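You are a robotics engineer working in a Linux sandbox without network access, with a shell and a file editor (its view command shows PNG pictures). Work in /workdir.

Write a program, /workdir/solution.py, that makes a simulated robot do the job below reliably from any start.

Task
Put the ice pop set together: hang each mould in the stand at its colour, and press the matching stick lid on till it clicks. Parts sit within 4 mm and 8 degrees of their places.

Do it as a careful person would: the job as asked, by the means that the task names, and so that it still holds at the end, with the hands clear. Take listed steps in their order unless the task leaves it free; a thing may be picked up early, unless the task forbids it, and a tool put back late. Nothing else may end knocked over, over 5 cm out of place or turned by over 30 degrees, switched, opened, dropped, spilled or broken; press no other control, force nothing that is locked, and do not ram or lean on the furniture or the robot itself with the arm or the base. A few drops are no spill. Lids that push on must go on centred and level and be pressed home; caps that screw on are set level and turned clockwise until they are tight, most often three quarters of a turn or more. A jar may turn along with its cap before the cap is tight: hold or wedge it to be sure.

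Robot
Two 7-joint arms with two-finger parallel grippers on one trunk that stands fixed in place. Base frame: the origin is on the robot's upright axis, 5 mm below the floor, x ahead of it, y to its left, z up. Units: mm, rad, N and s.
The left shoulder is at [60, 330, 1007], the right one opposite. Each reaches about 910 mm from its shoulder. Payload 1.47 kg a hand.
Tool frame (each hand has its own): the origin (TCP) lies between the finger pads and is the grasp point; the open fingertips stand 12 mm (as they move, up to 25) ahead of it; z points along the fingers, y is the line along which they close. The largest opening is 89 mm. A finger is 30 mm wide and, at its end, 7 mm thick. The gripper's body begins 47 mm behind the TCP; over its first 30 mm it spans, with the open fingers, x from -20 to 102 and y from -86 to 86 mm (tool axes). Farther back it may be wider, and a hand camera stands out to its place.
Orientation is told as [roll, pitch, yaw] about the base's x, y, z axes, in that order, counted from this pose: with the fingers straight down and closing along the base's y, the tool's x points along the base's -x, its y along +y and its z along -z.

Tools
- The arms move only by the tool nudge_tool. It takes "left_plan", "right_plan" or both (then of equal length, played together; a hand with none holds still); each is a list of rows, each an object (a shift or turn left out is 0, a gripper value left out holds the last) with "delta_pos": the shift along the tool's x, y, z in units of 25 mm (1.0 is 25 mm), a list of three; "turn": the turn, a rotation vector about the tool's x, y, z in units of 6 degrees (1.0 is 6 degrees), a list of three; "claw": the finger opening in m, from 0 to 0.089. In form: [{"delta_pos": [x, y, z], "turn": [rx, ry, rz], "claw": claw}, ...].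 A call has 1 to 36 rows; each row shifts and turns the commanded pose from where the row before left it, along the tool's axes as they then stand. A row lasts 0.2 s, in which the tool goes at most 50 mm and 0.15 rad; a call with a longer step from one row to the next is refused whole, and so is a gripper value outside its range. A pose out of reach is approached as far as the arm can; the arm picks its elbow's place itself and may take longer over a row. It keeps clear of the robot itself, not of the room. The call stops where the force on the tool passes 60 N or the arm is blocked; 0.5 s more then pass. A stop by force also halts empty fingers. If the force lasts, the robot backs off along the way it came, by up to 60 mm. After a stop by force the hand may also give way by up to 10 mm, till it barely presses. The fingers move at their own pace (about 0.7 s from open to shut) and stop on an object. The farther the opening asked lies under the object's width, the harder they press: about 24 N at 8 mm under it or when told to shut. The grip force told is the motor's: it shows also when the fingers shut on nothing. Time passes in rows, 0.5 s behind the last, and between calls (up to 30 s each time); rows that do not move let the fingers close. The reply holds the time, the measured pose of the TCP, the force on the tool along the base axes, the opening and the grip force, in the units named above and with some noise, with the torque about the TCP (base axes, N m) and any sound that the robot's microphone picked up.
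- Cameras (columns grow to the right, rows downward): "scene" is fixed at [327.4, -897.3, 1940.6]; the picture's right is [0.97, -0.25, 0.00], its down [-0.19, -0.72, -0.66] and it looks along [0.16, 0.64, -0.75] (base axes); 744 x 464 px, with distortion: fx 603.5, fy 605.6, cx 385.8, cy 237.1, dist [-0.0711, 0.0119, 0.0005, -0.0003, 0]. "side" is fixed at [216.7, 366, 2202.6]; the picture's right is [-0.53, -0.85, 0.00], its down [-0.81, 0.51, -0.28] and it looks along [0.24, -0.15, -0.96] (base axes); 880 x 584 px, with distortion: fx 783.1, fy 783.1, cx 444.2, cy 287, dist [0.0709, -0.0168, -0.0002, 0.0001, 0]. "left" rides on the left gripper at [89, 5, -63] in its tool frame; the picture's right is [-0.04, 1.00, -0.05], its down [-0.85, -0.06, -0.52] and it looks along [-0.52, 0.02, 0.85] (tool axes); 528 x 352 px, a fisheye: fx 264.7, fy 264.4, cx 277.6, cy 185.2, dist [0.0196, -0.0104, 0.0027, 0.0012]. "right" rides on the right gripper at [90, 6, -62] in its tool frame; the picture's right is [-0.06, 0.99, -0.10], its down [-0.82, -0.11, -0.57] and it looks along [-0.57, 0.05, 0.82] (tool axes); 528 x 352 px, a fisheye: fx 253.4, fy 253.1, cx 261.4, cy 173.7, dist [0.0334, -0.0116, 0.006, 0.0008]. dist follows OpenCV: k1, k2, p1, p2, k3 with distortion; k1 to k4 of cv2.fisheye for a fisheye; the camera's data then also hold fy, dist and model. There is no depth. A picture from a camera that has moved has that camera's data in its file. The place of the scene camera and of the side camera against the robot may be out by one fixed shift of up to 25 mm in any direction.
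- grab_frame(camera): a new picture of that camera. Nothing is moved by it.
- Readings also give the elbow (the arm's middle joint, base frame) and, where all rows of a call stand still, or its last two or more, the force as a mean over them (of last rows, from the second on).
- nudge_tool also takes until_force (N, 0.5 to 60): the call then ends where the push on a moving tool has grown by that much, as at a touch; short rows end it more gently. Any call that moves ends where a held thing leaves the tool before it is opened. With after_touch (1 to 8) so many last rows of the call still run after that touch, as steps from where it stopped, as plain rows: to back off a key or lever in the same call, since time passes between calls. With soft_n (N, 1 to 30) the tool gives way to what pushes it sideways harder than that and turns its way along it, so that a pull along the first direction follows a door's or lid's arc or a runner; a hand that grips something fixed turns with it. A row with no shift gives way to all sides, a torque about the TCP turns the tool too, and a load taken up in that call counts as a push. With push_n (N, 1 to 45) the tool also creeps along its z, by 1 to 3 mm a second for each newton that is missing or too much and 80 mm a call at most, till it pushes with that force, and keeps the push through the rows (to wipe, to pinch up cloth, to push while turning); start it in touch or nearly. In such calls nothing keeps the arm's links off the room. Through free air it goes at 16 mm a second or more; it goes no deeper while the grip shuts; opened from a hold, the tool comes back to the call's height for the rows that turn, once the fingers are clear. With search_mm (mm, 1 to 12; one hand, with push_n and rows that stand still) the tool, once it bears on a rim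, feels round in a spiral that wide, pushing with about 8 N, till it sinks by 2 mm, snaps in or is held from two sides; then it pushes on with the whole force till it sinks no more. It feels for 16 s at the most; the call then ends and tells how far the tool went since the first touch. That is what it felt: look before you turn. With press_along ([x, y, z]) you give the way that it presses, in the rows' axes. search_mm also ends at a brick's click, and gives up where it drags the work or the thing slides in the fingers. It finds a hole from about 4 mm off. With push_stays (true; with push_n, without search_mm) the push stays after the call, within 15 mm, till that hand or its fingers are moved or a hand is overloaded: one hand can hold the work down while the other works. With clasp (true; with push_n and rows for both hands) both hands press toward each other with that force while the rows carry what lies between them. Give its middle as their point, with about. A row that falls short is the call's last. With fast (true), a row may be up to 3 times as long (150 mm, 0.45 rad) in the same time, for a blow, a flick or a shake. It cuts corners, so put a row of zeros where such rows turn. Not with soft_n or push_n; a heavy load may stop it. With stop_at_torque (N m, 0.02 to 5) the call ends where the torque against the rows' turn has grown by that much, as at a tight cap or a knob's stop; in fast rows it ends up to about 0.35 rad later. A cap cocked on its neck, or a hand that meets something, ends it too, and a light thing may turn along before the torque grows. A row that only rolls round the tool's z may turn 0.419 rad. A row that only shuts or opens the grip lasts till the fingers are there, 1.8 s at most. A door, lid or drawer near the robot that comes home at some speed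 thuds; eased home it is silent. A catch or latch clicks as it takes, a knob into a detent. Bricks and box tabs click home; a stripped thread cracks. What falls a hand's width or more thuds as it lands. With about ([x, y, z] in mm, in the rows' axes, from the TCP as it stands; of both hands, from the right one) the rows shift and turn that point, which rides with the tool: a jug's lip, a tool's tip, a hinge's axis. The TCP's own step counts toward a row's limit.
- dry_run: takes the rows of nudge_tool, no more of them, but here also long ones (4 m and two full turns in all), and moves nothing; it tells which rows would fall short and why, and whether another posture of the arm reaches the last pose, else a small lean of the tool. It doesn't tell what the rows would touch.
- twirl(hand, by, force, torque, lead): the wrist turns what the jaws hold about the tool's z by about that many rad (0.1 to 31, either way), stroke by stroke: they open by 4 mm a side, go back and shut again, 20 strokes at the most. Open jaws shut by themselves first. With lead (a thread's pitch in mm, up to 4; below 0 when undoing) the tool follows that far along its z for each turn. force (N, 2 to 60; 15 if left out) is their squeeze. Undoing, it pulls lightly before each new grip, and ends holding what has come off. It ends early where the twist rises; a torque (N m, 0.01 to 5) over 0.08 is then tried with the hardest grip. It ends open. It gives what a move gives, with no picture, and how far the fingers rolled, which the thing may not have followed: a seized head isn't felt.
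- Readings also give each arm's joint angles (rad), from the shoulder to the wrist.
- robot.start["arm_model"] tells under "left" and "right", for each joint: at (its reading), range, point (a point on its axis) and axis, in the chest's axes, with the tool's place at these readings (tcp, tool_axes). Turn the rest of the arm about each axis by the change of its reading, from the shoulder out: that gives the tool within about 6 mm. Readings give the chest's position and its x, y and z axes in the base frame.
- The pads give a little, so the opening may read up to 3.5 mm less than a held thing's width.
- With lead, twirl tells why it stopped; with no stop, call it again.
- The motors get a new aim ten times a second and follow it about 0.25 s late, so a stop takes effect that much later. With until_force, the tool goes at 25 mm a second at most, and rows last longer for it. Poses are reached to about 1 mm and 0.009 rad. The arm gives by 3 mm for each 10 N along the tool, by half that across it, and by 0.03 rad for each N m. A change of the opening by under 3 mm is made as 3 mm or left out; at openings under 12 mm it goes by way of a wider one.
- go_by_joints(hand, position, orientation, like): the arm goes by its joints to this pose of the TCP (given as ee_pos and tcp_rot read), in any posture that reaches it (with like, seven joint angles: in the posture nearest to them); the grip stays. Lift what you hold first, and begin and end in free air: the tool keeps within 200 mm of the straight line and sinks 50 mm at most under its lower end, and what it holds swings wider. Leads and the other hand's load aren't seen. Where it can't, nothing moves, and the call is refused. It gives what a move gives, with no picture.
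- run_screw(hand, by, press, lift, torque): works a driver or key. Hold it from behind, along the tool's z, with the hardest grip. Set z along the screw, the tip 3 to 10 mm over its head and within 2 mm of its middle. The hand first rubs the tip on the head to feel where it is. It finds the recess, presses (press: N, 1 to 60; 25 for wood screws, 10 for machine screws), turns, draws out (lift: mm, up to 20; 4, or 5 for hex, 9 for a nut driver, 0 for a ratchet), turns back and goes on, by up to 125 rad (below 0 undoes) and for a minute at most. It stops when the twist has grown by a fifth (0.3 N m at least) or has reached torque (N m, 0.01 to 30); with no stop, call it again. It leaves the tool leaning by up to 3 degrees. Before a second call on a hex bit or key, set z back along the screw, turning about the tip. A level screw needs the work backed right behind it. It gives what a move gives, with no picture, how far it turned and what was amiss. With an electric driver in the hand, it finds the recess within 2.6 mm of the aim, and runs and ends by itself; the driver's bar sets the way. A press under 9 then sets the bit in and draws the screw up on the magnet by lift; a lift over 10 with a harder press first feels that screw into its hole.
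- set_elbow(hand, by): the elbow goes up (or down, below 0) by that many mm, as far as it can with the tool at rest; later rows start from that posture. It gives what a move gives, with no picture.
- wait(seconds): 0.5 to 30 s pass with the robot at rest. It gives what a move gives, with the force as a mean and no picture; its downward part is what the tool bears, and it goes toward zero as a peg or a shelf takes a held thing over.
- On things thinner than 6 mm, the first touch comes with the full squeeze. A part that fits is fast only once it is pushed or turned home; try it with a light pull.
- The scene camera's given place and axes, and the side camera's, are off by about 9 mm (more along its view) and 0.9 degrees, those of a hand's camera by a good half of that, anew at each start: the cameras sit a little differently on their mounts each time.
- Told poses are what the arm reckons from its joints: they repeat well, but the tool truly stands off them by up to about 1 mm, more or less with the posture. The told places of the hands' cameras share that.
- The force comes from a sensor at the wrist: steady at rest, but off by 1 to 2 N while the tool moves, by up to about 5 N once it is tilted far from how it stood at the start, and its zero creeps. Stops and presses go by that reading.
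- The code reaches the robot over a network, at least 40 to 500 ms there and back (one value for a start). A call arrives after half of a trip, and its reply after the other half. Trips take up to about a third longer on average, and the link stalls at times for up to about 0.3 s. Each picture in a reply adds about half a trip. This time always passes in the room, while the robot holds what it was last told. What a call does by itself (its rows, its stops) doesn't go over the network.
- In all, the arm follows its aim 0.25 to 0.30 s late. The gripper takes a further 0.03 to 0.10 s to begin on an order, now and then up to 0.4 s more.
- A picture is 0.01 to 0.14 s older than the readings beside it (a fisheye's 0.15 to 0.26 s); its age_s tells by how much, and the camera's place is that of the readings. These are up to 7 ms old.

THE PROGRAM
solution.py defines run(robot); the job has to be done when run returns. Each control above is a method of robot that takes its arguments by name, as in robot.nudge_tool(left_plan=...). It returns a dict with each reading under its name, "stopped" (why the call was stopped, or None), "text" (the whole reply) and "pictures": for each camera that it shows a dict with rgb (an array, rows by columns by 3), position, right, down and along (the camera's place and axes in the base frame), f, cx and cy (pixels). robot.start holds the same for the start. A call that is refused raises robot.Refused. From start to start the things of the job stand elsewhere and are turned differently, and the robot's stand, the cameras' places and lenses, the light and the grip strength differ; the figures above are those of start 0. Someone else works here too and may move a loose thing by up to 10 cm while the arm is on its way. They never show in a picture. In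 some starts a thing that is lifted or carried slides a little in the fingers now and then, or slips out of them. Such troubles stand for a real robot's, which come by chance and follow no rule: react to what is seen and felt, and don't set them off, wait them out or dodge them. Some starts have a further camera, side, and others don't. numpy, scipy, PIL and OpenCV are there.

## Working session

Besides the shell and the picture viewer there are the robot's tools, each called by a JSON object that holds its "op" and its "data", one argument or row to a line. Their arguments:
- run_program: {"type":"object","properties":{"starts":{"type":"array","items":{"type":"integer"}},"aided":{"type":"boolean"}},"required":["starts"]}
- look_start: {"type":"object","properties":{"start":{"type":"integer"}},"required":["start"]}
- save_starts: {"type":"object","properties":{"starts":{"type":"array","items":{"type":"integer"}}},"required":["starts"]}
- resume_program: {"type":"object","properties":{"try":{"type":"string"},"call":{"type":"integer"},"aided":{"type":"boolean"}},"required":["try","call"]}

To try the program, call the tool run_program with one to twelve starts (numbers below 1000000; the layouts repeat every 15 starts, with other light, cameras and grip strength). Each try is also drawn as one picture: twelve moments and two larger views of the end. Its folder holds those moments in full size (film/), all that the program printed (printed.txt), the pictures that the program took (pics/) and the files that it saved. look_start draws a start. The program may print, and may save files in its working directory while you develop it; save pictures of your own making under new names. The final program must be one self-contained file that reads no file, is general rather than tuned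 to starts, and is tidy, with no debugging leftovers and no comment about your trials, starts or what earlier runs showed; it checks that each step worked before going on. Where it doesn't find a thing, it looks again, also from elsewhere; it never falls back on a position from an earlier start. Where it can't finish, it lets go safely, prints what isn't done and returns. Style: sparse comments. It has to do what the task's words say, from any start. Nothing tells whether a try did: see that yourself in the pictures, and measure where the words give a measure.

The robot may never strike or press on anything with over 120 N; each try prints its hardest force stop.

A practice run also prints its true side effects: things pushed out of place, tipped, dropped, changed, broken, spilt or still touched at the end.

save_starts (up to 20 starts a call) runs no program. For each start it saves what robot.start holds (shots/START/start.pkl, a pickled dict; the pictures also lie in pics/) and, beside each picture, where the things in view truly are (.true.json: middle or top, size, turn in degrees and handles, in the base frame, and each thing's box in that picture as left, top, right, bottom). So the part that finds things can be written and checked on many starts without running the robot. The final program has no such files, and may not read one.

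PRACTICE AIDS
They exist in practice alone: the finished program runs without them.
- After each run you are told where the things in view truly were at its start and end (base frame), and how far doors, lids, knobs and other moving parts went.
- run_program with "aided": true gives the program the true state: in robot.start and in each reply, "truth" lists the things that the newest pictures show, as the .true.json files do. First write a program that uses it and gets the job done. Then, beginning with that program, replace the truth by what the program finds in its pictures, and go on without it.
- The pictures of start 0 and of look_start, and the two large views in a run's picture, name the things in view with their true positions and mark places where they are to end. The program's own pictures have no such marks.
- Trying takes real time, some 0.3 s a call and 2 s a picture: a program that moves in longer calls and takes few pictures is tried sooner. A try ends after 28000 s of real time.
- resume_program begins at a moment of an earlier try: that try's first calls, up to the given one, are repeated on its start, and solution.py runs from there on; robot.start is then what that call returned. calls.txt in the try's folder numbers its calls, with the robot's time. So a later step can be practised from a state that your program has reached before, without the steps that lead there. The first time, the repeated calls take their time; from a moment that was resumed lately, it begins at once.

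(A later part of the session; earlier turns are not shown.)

View /workdir/runs/006_start111/film.png

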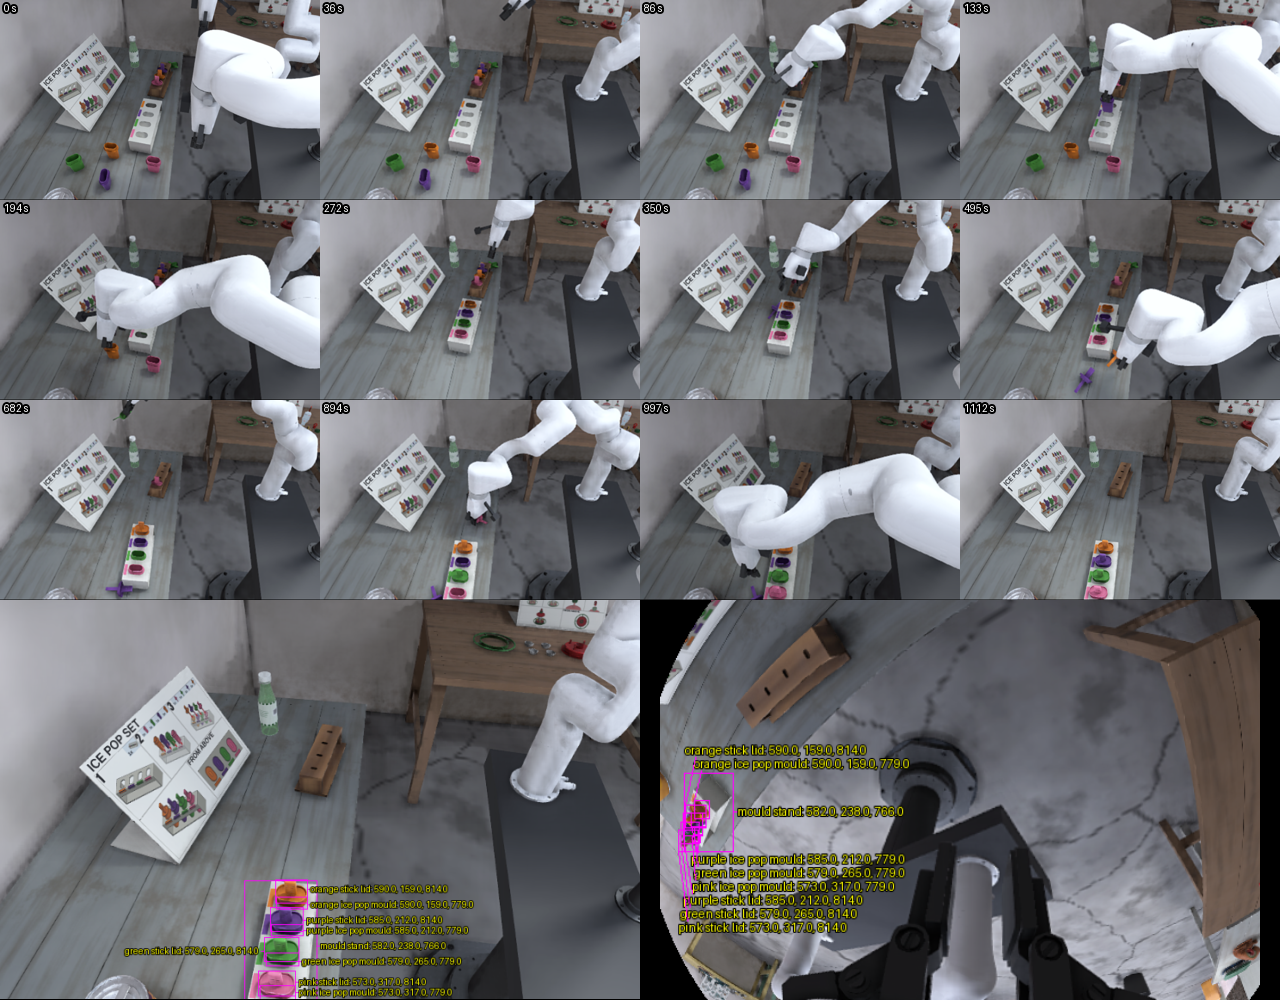

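```bash
cd /workdir && cut -c1-190 runs/006_start111/printed.txt | head -230
```

```text
[3 p0 t7] ctl ['hand', 'position', 'orientation', 'like']
[4 p0 t10] ctl ['hand', 'position', 'orientation', 'like']
[43 p18 t110] survey scale 231.3 table 730.8 [730.0, 802.0] [ 1.  -1.8 -2.  -0.   0.2 -0. ] [-0.2 -3.1 -1.6  0.2  0.4  0.5]
     stand [623.4  18.8 767.5] tilt 0 m0.95 err[ 0.4 -0.2  1.5  0.4  0.1]
     rest [ 626.1 -295.   761.9] tilt 0 m0.88 err[ 0.1  0.   0.9 -0.4  0. ]
     orange mould [720.8 176.4 771.1] tilt 0 m0.84 err[-0.2  0.4  0.1  1.   0.1]
     purple mould [701.8 288.  771.3] tilt 0 m0.90 err[-0.2  0.   0.3 -1.2  0.1]
     green mould [835.3 254.9 771.6] tilt 0 m0.95 err[-0.7  0.9  0.6  2.1  0. ]
     pink mould [552.4 197.2 771.5] tilt 0 m0.93 err[-0.6  0.2  0.5  0.2  0.1]
     orange lid [ 627.7 -268.1  793.1] tilt 0 m0.75 err[-0.3  0.9  0.1  2.9  0. ]
     purple lid [ 624.4 -321.5  793.3] tilt 0 m0.92 err[ 0.4  0.5  0.3 -0.9  0. ]
     green lid [ 588.5 -462.1  745.2] tilt 77 m0.89 err[ 0.5  0.9  1.2  0.2 -0.8]
     pink lid [ 630.7 -214.3  793.5] tilt 0 m0.89 err[-0.3  0.7  0.5  0.2  0.1]
[47 p20 t119] locate purple mould [701.9 288.7 770.8] tilt 0 m0.90 err[-0.1  0.7 -0.2 -0.4  0. ]
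[47 p20 t119] ROUTE purple mould 0.6 [('left', 'F10', 'goal')]
[49 p21 t122] confirm purple mould True 0.92 [-0.1  0.4  0.3  0.1 -0.   0.9] err[-0.3  1.   0.1  0.4  0.1]
[52 p21 t127] closed 25.3 [ 0.   0.  -0.3]
[54 p22 t129] inspect 0.96 [ 0.8 -0.5 -0.2 -0.5 -0.2  1.1] err[-0.8  1.1 -0.   0.6  0.6]
[56 p23 t133] inspect 0.78 [ 0.3  0.6  1.1  0.9 -0.4  0.3] err[-1.  -0.7  1.1  1.6  1. ]
[56 p23 t133] confirm stand True 0.92 [ 0.1 -0.1 -0.3  0.1 -0.  -0. ] err[ 0.5 -0.1  1.3  0.3  0. ]
[59 p23 t141] hang True [ 0.8  1.   0.3  0.1 -0.1 -0.2] [0.  0.1 0.3]
[65 p25 t150] locate green mould [834.8 253.3 771.4] tilt 0 m0.81 err[-1.2 -0.7  0.4  0.9  0.1]
[65 p25 t150] ROUTE green mould 1.3 [('left', 'F40', 'goal')]
[67 p26 t155] confirm green mould True 0.98 [-0.4 -0.3  0.1  0.   0.1 -0.7] err[-0.7 -0.7  0.5  0.2  0. ]
[70 p26 t160] closed 25.3 [ 0.  -0.6 -0.5]
[72 p27 t163] inspect 0.95 [ 0.   0.8 -1.   0.2  0.2 -0.3] err[-0.3 -0.2  0.1 -0.   0.3]
[74 p28 t166] inspect 0.95 [-0.3 -0.1 -0.1 -0.1  0.2  0.6] err[-1.1 -0.2 -0.6  0.7  0.1]
[74 p28 t166] confirm stand True 0.81 [ 0.2 -1.1 -0.1  0.1  0.   0.2] err[-0.4  0.1  1.2 -0.4  0.1]
[77 p28 t174] hang True [ 1.1 -0.4 -1.1 -0.1 -0.3  0.1] [-0.2 -0.8 -0.2]
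[83 p30 t182] locate orange mould [720.8 178.  770.6] tilt 0 m0.91 err[-0.2  2.  -0.4 -0.2  0.1]
[83 p30 t182] ROUTE orange mould 0.5 [('left', 'F10', 'goal')]
[85 p31 t186] confirm orange mould False 0.43 [-0.  0.  0. -0. -0.  0.] err[-0.2  2.  -0.4 -0.2  0.1]
[89 p33 t190] locate orange mould [720.7 177.2 770.7] tilt 0 m0.92 err[-0.3  1.2 -0.3 -1.   0.1]
[89 p33 t190] ROUTE orange mould 0.5 [('left', 'F10', 'goal')]
[91 p34 t194] confirm orange mould True 0.66 [-0.6  0.3 -0.2  0.1 -0.  -0.7] err[-0.5  0.6 -0.6 -1.7  0.1]
[94 p34 t199] closed 25.5 [ 0.  -0.2 -0.1]
[96 p35 t201] inspect 0.97 [ 0.3 -1.9  0.2 -0.4  0.6  2.2] err[-1.3 -0.2 -0.6  2.7  0.8]
[98 p36 t204] inspect 0.77 [ 1.9 -0.3 -1.1  0.2 -1.8 -0.6] err[-1.5 -0.6 -1.1  1.8  1.6]
[98 p36 t204] confirm stand True 0.97 [-0.4 -0.2 -0.1 -0.  -0.  -0. ] err[-0.2 -0.4  1.1 -0.5  0.1]
[101 p36 t212] hang True [ 0.1 -1.1 -2.  -0.4 -0.1 -0.1] [-0.1 -0.2  0. ]
[107 p38 t221] locate pink mould [552.6 197.2 772. ] tilt 0 m0.92 err[-0.4  0.2  1.   0.   0.1]
[107 p38 t221] ROUTE pink mould 0.5 [('left', 'F-10', 'goal')]
[109 p39 t225] confirm pink mould True 0.97 [ 0.5 -0.4 -0.  -0.  -0.3  0.8] err[0.  0.4 1.  0.8 0.3]
[112 p39 t230] closed 25.3 [ 0.3 -0.1 -0.1]
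[114 p40 t232] inspect 0.98 [ 1.1 -0.8 -0.2 -0.1  0.3 -0.5] err[-0.2  0.3  0.7 -0.7  0.7]
[116 p41 t234] inspect 0.93 [-0.2 -0.8  1.4 -1.4  0.4  0.3] err[-0.2  0.3  2.1  0.1  1.4]
[116 p41 t234] confirm stand True 0.94 [ 0.6 -0.9  0.2 -0.   0.1  0.1] err[-0.4 -0.7  1.3 -0.3  0.1]
[119 p41 t242] hang True [ 0.2  0.6  1.6  0.1 -0.1 -0.1] [0.2 0.2 0.6]
[125 p43 t252] locate stand [626.2  19.6 767.6] tilt 0 m0.95 err[-0.8 -0.4  1.6  0.5  0. ]
[131 p46 t264] confirm stand True 0.97 [ 0.4  0.  -0.2  0.  -0.   0. ] err[-0.8  0.   1.4  0.5  0. ]
[131 p46 t264] review {'orm': 0.87, 'pum': 0.87, 'grm': 0.86, 'pim': 0.93}
[136 p48 t276] locate purple lid [ 624.3 -321.4  793.9] tilt 0 m0.83 err[ 0.3  0.6  0.9 -0.2  0. ]
[136 p48 t276] ROUTE purple lid 0.0 [('right', 'F0', 'goal')]
[138 p49 t279] confirm purple lid True 0.91 [ 0.1 -0.1 -0.1  0.  -0.  -0.2] err[ 0.5  0.7  0.8 -0.4  0. ]
[141 p49 t284] closed 7.7 [0.1 0.6 0.4]
[143 p50 t290] inspect 0.81 [-0.5 -2.5 -3.  -1.   0.4 -1.1] err[-2.1  1.1 -1.7 -0.4  1.1]
[145 p51 t293] inspect 0.77 [-0.1  0.2  2.5 -5.8 -1.5 -2.8] err[-3.4  1.2 -0.  -3.9  5.2]
[145 p51 t293] confirm stand True 0.97 [ 1.1  0.3 -0.2 -0.  -0.1  0.6] err[-1.2  1.   1.2  1.2  0.1]
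[147 p52 t295] inspect 0.15 [ -0.3  -3.1   2.7 -17.8  -4.4  -1.2] err[-8.1 -0.4  2.8 -4.6 11.1]
[147 p52 t295] confirm stand True 0.97 [-0.5 -0.1 -0.2 -0.   0.1 -0.6] err[-1.   0.6  1.   0.6  0. ]
[149 p53 t298] inspect 0.4 [ 0.1 -0.8 -0.4 -8.3 -0.9  0.8] err[-10.6  -1.   -0.2  -5.4 -16.6]
[149 p53 t298] confirm stand True 0.98 [-0.4 -0.1  0.   0.   0.  -0. ] err[-0.9  0.2  1.   0.5  0. ]
[151 p54 t300] inspect 0.76 [  0.7  -0.1   7.2 -29.8   1.1   1.4] err[-12.7  -1.1   6.3  -4.3  -4.1]
[151 p54 t300] confirm stand True 0.96 [-0.3 -0.1 -0.   0.   0.  -0. ] err[-0.8 -0.1  1.   0.5  0. ]
Setback: the purple lid does not stay put in the fingers.
[154 p55 t309] inspect 0.87 [-0.2  1.  -3.4 33.7  3.5  2.2] err[ 1.   5.3  9.4  0.6 28.8]
[164 p58 t330] locate purple lid [700.5 -62.7 744.9] tilt 77 m0.83 err[ 0.5  0.3  0.9 -0.2 -0.5]
[164 p58 t330] ROUTE purple lid 27.2 [('right', 'E-50', 'goal')]
[166 p58 t340] ctl ['hand', 'by']
[168 p59 t342] confirm purple lid False 0.42 [ 0.  0. -0. -0. -0.  0.] err[-3.5  1.3  0.9 -2.2 -0.5]
[172 p61 t350] locate purple lid [703.3 -62.9 744.5] tilt 77 m0.84 err[-0.7  1.1  0.5 -0.  -1.1]
[172 p61 t350] ROUTE purple lid 23.7 [('right', 'E-50', 'goal')]
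[174 p62 t356] confirm purple lid True 0.93 [ 0.3  0.6  0.5  0.3  0.2 -0. ] err[-0.4  0.3  0.4 -0.3 -0.9]
[177 p62 t361] closed 20.9 [1.4 0.5 0.1]
[179 p63 t368] inspect 0.93 [ 1.   0.7 -4.2 -0.9  0.2 -7.9] err[ 0.1 -0.7 -1.6 -1.2 -0.6]
[181 p64 t374] inspect 0.92 [ 0.9  0.5 -0.1 -0.6  0.8 -9.3] err[ -0.8   3.3   0.8 -16.7  -0. ]
[181 p64 t374] confirm stand True 0.62 [-0.  -0.3  0.2  0.  -0.1  2. ] err[  1.4 -24.3   1.2  -0.5   0.1]
[183 p65 t376] inspect 0.88 [ 1.1  0.5 -0.3  0.1 -0.4 -2.3] err[ -1.8   3.8   0.8 -18.7  -0.8]
[183 p65 t376] confirm stand True 0.61 [-0.   0.  -0.2 -0.   0.   0.3] err[  1.4 -24.2   1.   -0.1   0.1]
[185 p65 t379] press False [ 0.1  0.2 38.6  0.  -0.2 -0.2]
       
[188 p66 t382] inspect 0.92 [-1.5 -0.8  0.4 -0.1  0.5 -0.2] err[ -1.4   2.6   1.  -19.8  -0.6]
[188 p66 t382] confirm stand True 0.59 [-0.1 -0.4  0.1  0.   0.  -0. ] err[  1.8 -25.3   1.   -0.2   0.1]
[190 p66 t386] press False [ 0.3  0.1 38.9  0.  -0.2 -0.1]
       
[193 p67 t389] inspect 0.92 [0.2 0.1 0.1 0.2 0.1 0.7] err[ -1.    2.3   0.8 -18.5  -0.7]
[193 p67 t389] confirm stand True 0.57 [-0.1 -0.8 -0.   0.  -0.   0.1] err[  1.7 -26.3   1.   -0.    0.1]
[195 p67 t393] press False [ 0.6  0.3 39.3 -0.2 -0.1  0.2]
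       
[198 p68 t396] inspect 0.88 [ 1.   0.5 -0.2  0.  -0.2  0.5] err[ -2.3   3.6   0.8 -18.5  -0.6]
[198 p68 t396] confirm stand True 0.57 [-0.1 -0.6  0.  -0.   0.   0.1] err[  1.3 -26.4   1.1   0.1   0.1]
[200 p68 t400] press False [ 0.1  0.2 38.7 -0.2 -0.3  0. ]
       
Setback: the purple lid does not go into its place.
[203 p69 t408] inspect 0.98 [-2.4 -0.6  0.2  0.1  0.9  2.7] err[  0.   -0.8  -1.  -58.9   0.5]
[211 p71 t422] locate orange lid [ 627.8 -267.7  793.9] tilt 0 m0.71 err[-0.2  1.3  0.9  1.   0. ]
[211 p71 t422] ROUTE orange lid 0.0 [('right', 'F0', 'goal')]
[213 p72 t426] confirm orange lid True 0.74 [-0.4 -0.3 -0.2  0.   0.1 -1. ] err[0.1 0.8 0.7 0.  0.1]
[216 p72 t431] closed 7.7 [0.  0.1 0. ]
[218 p73 t437] inspect 0.92 [ 0.3 -2.5 -2.9 -0.9  0.   0.2] err[-2.   0.3 -2.5  0.2  0.9]
[220 p74 t440] inspect 0.92 [-0.1 -1.  -0.8 -0.9 -0.2 -1.2] err[-3.6 -0.2 -2.9 -1.4  0.1]
[220 p74 t440] confirm stand False 0.38 [0. 0. 0. 0. 0. 0.] err[  0.3 -27.4   1.1   0.1   0.1]
[234 p80 t471] ctl ['hand', 'by']
[236 p80 t473] ctl ['hand', 'by']
[238 p80 t476] ctl ['hand', 'by']
Setback: the right hand did not get where it was sent.
[249 p83 t503] locate orange lid [553.7 147.7 743.3] tilt 78 m0.67 err[-0.3  0.7 -0.7 -0.9 -0.4]
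[249 p83 t503] ROUTE orange lid 2.1 [('left', 'E-30', 'goal')]
[251 p84 t509] confirm orange lid True 0.94 [ 0.6  0.5 -0.  -0.1  0.3  0.9] err[ 0.   0.4 -1.3 -0.7 -0.1]
[254 p84 t514] closed 20.9 [ 0.7 -0.4 -0.3]
[256 p85 t519] inspect 0.86 [1.2 0.4 0.1 0.9 0.6 7.2] err[ 0.2 -0.4 -2.  -0.1  0.5]
[258 p86 t523] inspect 0.93 [-2.3 -0.3  1.4  0.2  0.9  0.5] err[-0.2  0.9  1.   5.4 -0.1]
[258 p86 t523] confirm stand False 0.43 [0. 0. 0. 0. 0. 0.] err[  0.3 -27.4   1.1   0.1   0.1]
[264 p89 t535] locate stand [626.9  46.4 767.2] tilt 0 m0.81 err[-1.1 -0.6  1.2  0.4  0. ]
[266 p90 t544] inspect 0.91 [ 0.3  0.  -0.6 -0.1 -1.3 -0.3] err[-0.3 -0.1  0.8  5.1 -0.1]
[266 p90 t544] confirm stand True 0.96 [ 0.4 -0.8 -0.1  0.   0.  -0. ] err[-0.3 -0.1  1.   0.3  0. ]
[269 p91 t549] inspect 0.81 [-1.5  0.7  0.9  0.2  1.4 -0.8] err[0.5 1.5 0.7 4.4 0.3]
[269 p91 t549] confirm stand True 0.95 [ 0.2 -0.5  0.3 -0.   0.   0. ] err[0.2 0.2 1.3 0.4 0. ]
[288 p91 t571] heard snap
[293 p91 t576] press True [-0.6  0.   0.3  0.1 -0.  -0. ]
       2.3:0/0 2.2:3/1 2.1:5/1 2.0:7/0 1.9:10/1 2.1:13/2 2.0:15/2 2.0:16/2 1.5:18/3 1.4:21/2 1.3:23/2 1.3:26/4 1.2:28/4 1.0:29/2 1.0:32/4 0.9:34/4 0.8:36/4 -1.0:37/3* -1.0:39/2* -0.9:28/1* -
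[300 p93 t589] locate green lid [ 587.8 -462.2  744.8] tilt 78 m0.84 err[-0.2  0.8  0.8  0.3 -0.2]
[300 p93 t589] ROUTE green lid 6.1 [('right', 'E-30', 'goal')]
[301 p93 t595] posture off [0.  0.  0.2 0.  0.9 0.  0.7]
[302 p94 t595] confirm green lid True 0.93 [ 0.1  0.4  0.3 -0.  -0.6 -0.1] err[-0.7  0.9  0.7  0.3 -0.8]
[305 p94 t600] closed 20.9 [-0.9 -0.8 -0.1]
[307 p95 t603] inspect 0.96 [ 1.5  0.4 -0.4 -1.5  0.5 -2.5] err[-0.4  0.7 -0.3 -0.8 -0.2]
[309 p96 t608] inspect 0.82 [ 0.6 -0.2  0.2 -0.3  1.8 -0.8] err[-0.6  2.1  0.8 -4.4  0.9]
[309 p96 t608] confirm stand False 0.05 [-0.  0. -0.  0. -0. -0.] err[  18.2 -113.8    1.3   -2.6    0. ]
[314 p98 t619] posture off [0.4 0.1 0.3 0.4 2.9 0.6 2.7]
Setback: the stand is nowhere to be seen.
[356 p118 t714] posture off [0.8 0.8 1.1 0.  1.5 0.  0.9]
[357 p119 t714] inspect 0.95 [-0.7  0.5 -0.4  1.2 -0.7 -0. ] err[ -0.9   0.1  -1.3 -18.9  -0.1]
[365 p121 t731] locate green lid [563.9 -64.9 745.3] tilt 77 m0.91 err[ 0.9  0.1  1.3 -0.5 -0.9]
[365 p121 t731] ROUTE green lid 2.1 [('left', 'E-30', 'goal')]
[367 p121 t741] posture off [0.8 0.4 1.1 0.1 1.  0.1 1.4]
[368 p122 t741] confirm green lid True 0.95 [ 0.7  0.7  0.6 -0.2 -0.1 -0.3] err[-0.2  0.2  0.8 -0.4 -1. ]
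[371 p122 t746] closed 20.5 [-0.2 -0.8  0.4]
[373 p123 t749] inspect 0.97 [ 1.3 -0.2  0.7 -0.3  1.3  1.3] err[-1.6  0.7 -0.2  0.1  0.3]
[375 p124 t755] inspect 0.95 [-0.1 -0.5  0.3  0.5 -0.7  1.7] err[-0.2 -0.   1.6  3.5 -0.1]
[375 p124 t755] confirm stand False 0.07 [-0.  0.  0.  0.  0. -0.] err[  2.6 -70.9   0.8 -15.6   0. ]
[381 p127 t772] locate stand [585.8 239.1 767.2] tilt 0 m0.63 err[-0.2  0.1  1.2  0.5  0.1]
[383 p128 t777] inspect 0.91 [0.3 0.2 0.2 0.2 0.9 1. ] err[-0.2  0.4  0.9  4.4 -0.1]
[383 p128 t777] confirm stand True 0.98 [ 0.2  0.2 -0.1 -0.   0.  -0.1] err[-0.4  0.3  1.1  0.4  0.1]
[386 p129 t782] inspect 0.79 [-1.4  0.7  0.  -0.3  0.5 -2.5] err[ 0.1  1.   0.9  1.9 -0.5]
[386 p129 t782] confirm stand True 0.95 [ 0.2 -0.6 -0.  -0.   0.   0.1] err[0.1 0.5 1.1 0.5 0. ]
[402 p129 t801] heard snap
[407 p129 t806] press True [0.2 0.7 2.  0.1 0.  0.1]
       2.3:0/1 2.2:3/1 2.1:6/1 2.0:9/2 1.9:12/2 1.6:16/3 1.5:17/3 1.5:20/2 1.3:23/3 1.1:26/4 1.1:29/4 1.0:32/4 0.9:35/4 0.8:38/3 -1.6:36/1* -1.6:40/3* -1.5:28/1* -1.4:17/2* -1.3:6/1* 2.0:-1/
[414 p131 t820] locate pink lid [ 630.9 -215.   794.4] tilt 0 m0.84 err[-0.1 -0.   1.4 -0.   0. ]
[414 p131 t820] ROUTE pink lid 1.2 [('left', 'F30', 'goal')]
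[417 p132 t830] confirm pink lid True 0.96 [-0.3 -0.1  0.6  0.  -0.  -0.1] err[-0.  -0.4  1.9 -0.1  0. ]
[420 p132 t835] closed 7.7 [ 0.  -0.9 -0.4]
[422 p133 t839] inspect 0.9 [-0.5 -0.8 -1.8 -2.   0.4 -0.6] err[-1.2  0.2 -0.3 -0.8  2.1]
[424 p134 t844] inspect 0.8 [ 0.2  0.3 -3.1  1.9 -0.6 -0.1] err[-1.  -0.7 -3.6 -0.8  0.1]
[424 p134 t844] confirm stand True 0.89 [-0.4  0.9  0.  -0.   0.   0.1] err[ 0.3  0.1  1.1 -0.5  0. ]
[427 p135 t848] inspect 0.79 [ 0.2  1.7 -3.7  6.   0.  -0.8] err[ 1.8 -0.7 -6.5 -1.1  5.9]
[427 p135 t848] confirm stand True 0.99 [-0.1  0.6 -0.1  0.  -0.   0.1] err[-0.3 -0.1  1.  -0.4  0. ]
[429 p136 t850] inspect 0.17 [ -0.6  -0.4  12.3 -42.4  -3.7  -1. ] err[-2.7 -0.7  7.  -4.  36.6]
[429 p136 t850] confirm stand True 0.98 [-0.1  0.2  0.2  0.   0.1  0.1] err[-0.5 -0.2  1.2 -0.3  0. ]
Setback: the pink lid cannot go into its place the way it sits in the fingers.
[431 p137 t855] inspect 0.85 [-0.2  1.  -3.4  4.7  2.3  1.9] err[-1.1  1.5  5.5  8.  32. ]
[442 p140 t880] locate pink lid [578.6 -28.7 751.8] tilt 109 m0.91 err[-0.4  0.3  1.8  0.2  0.2]
[442 p140 t880] ROUTE pink lid 7.0 [('right', 'T-110', 'air'), ('left', 'F10', 'goal')]
[444 p141 t888] confirm pink lid True 0.95 [ 0.   0.2 -0.2  0.1  0.6 -0. ] err[-0.5  0.6  1.9  0.1  0.8]
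[447 p141 t894] closed 54.8 [-0.1  0.2  0.3]
[449 p142 t896] inspect 0.93 [ 0.8  0.5  3.1 -0.2 -0.9  1.1] err[ 1.8 -0.1 -1.4  0.9 -0.1]
Setback: the pink lid cannot be made out in the right hand.
[456 p145 t915] inspect 0.85 [ 5.3  0.9 10.2 -1.  -2.  -1.4] err[-12.3   4.1  -3.1   1.5  -1.7]
[467 p148 t938] locate pink lid [578.8 -45.8 744.8] tilt 78 m0.91 err[-0.2  0.2  0.8 -0.3 -0.3]
[467 p148 t938] ROUTE pink lid 2.6 [('left', 'E-40', 'goal')]
[469 p148 t949] posture off [0.2 0.2 0.5 0.2 1.4 0.1 1.3]
[470 p149 t949] confirm pink lid True 0.96 [-0.2 -0.2  0.6 -0.3 -0.4 -0. ] err[-0.6  0.6  1.1 -0.1 -0.7]
[473 p149 t954] closed 20.9 [-0.3 -0.5  0.1]
[475 p150 t956] inspect 0.97 [ 1.   0.3 -0.   0.7  1.1  3.2] err[-0.9  0.4 -0.3 -0.1  0.5]
[477 p151 t962] inspect 0.97 [ 0.2 -0.6  0.3  0.2 -0.3  2.8] err[-0.4 -0.5  0.7  6.7  0.6]
[477 p151 t962] confirm stand True 0.93 [ 0.5 -0.  -0.2  0.  -0.1 -0.1] err[-0.5  0.3  1.  -0.4  0.1]
[480 p152 t967] inspect 0.89 [-1.5  0.9  0.2 -0.1  1.  -3.6] err[0.3 1.9 0.9 2.3 1.2]
[480 p152 t967] confirm stand True 0.97 [ 0.4 -0.3 -0.1 -0.   0.   0. ] err[-0.3  0.8  0.9 -0.4  0. ]
[494 p152 t984] heard snap
[499 p152 t990] press True [-1.   0.3  1.2 -0.3  0.2  0.1]
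       1.9:1/0 1.7:4/1 1.7:7/1 1.6:11/3 1.4:14/2 1.4:16/3 1.3:18/3 1.1:22/4 1.0:25/4 0.9:28/3 0.7:31/4 0.5:35/4 -0.6:36/3* -0.7:40/3* -0.6:27/1* -0.5:17/2* 0.0:8/0* 1.2:-0/1*
[507 p155 t1006] locate purple lid [654.1 329.7 744.5] tilt 78 m0.83 err[ 0.1 -0.3  0.5  0.1  0.3]
[507 p155 t1006] ROUTE purple lid 19.3 [('left', 'S-80', 'air'), ('right', 'F30', 'goal')]
[509 p156 t1011] confirm purple lid True 0.96 [ 0.1  0.5  0.5  0.2  0.8 -0.3] err[-0.6 -0.2  0.5 -0.1  1.2]
[512 p156 t1016] closed 11.7 [-0.1 -0.9  2.5]
[514 p157 t1021] inspect 0.94 [ 4.9  0.5  4.5 -0.3 -4.  -0.4] err[-3.8  4.4 -3.7  1.  -2.8]
[518 p159 t1030] inspect 0.97 [-5.  -1.3 -4.   0.8  2.8 -0. ] err[ 0.1  0.1  0.8 10.6 -0.5]
[521 p159 t1036] closed 7.7 [2.  0.3 0.3]
[525 p160 t1042] inspect 0.91 [-0.3 -1.6 -3.2 -4.6  0.6 -0.7] err[-2.4  2.8 -2.1 13.1  2. ]
[527 p161 t1045] inspect 0.96 [ 0.5  0.6  3.4  1.  -2.   1.9] err[-1.2 -0.7  0.6  1.5 -1.6]
[527 p161 t1045] confirm stand True 0.82 [ 0.2  1.2 -0.2 -0.1  0.   0.2] err[-0.5 -0.2  0.7 -0.2  0. ]
[529 p162 t1046] inspect 0.79 [-0.1 -0.  -3.2 -4.4  0.1 -0.2] err[-1.9 -0.6 -2.4  1.6  1.3]
[529 p162 t1046] confirm stand True 0.98 [-0.2 -0.   0.2  0.1  0.   0. ] err[-0.5 -0.3  0.9 -0.2  0. ]
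[532 p163 t1051] inspect 0.95 [-0.7 -0.6 -0.5  2.1  0.4 -0.6] err[-2.3 -0.3 -3.8  0.2 -4.8]
[532 p163 t1051] confirm stand True 0.97 [-0.1  0.1  0.1 -0.   0.  -0. ] err[-0.6 -0.5  0.9 -0.2  0. ]
[553 p163 t1075] heard snap
[558 p163 t1081] press True [ 1.1 -0.6 -4.8  0.5  0.  -0.1]
       -1.3:0/1 -1.4:3/1 -1.4:5/1 -1.5:7/1 -1.6:9/2 -1.6:10/2 -1.6:13/1 -1.6:14/1 -1.6:16/2 -1.6:19/3 -1.6:20/2 -1.6:22/2 -1.9:24/3 -2.2:25/2 -2.7:26/2 -2.9:28/1 -3.2:30/1 -4.0:32/2 -4.2:34/
[565 p165 t1096] locate stand [581.1 238.  767.2] tilt 0 m0.92 err[-0.9 -0.   1.2 -0.4  0.1]
[571 p168 t1108] confirm stand True 0.97 [ 0.3 -0.2  0.1  0.1 -0.   0. ] err[-0.6  0.3  1.3 -0.4  0.2]
[571 p168 t1108] review {'orm': 0.73, 'pum': 0.88, 'grm': 0.81, 'pim': 0.86, 'orl': 0.74, 'pul': 0.91, 'grl': 0.94, 'pil': 0.79}
All moulds hang in the stand with their lids on.
[572 p168 t1112] cpu 97
```

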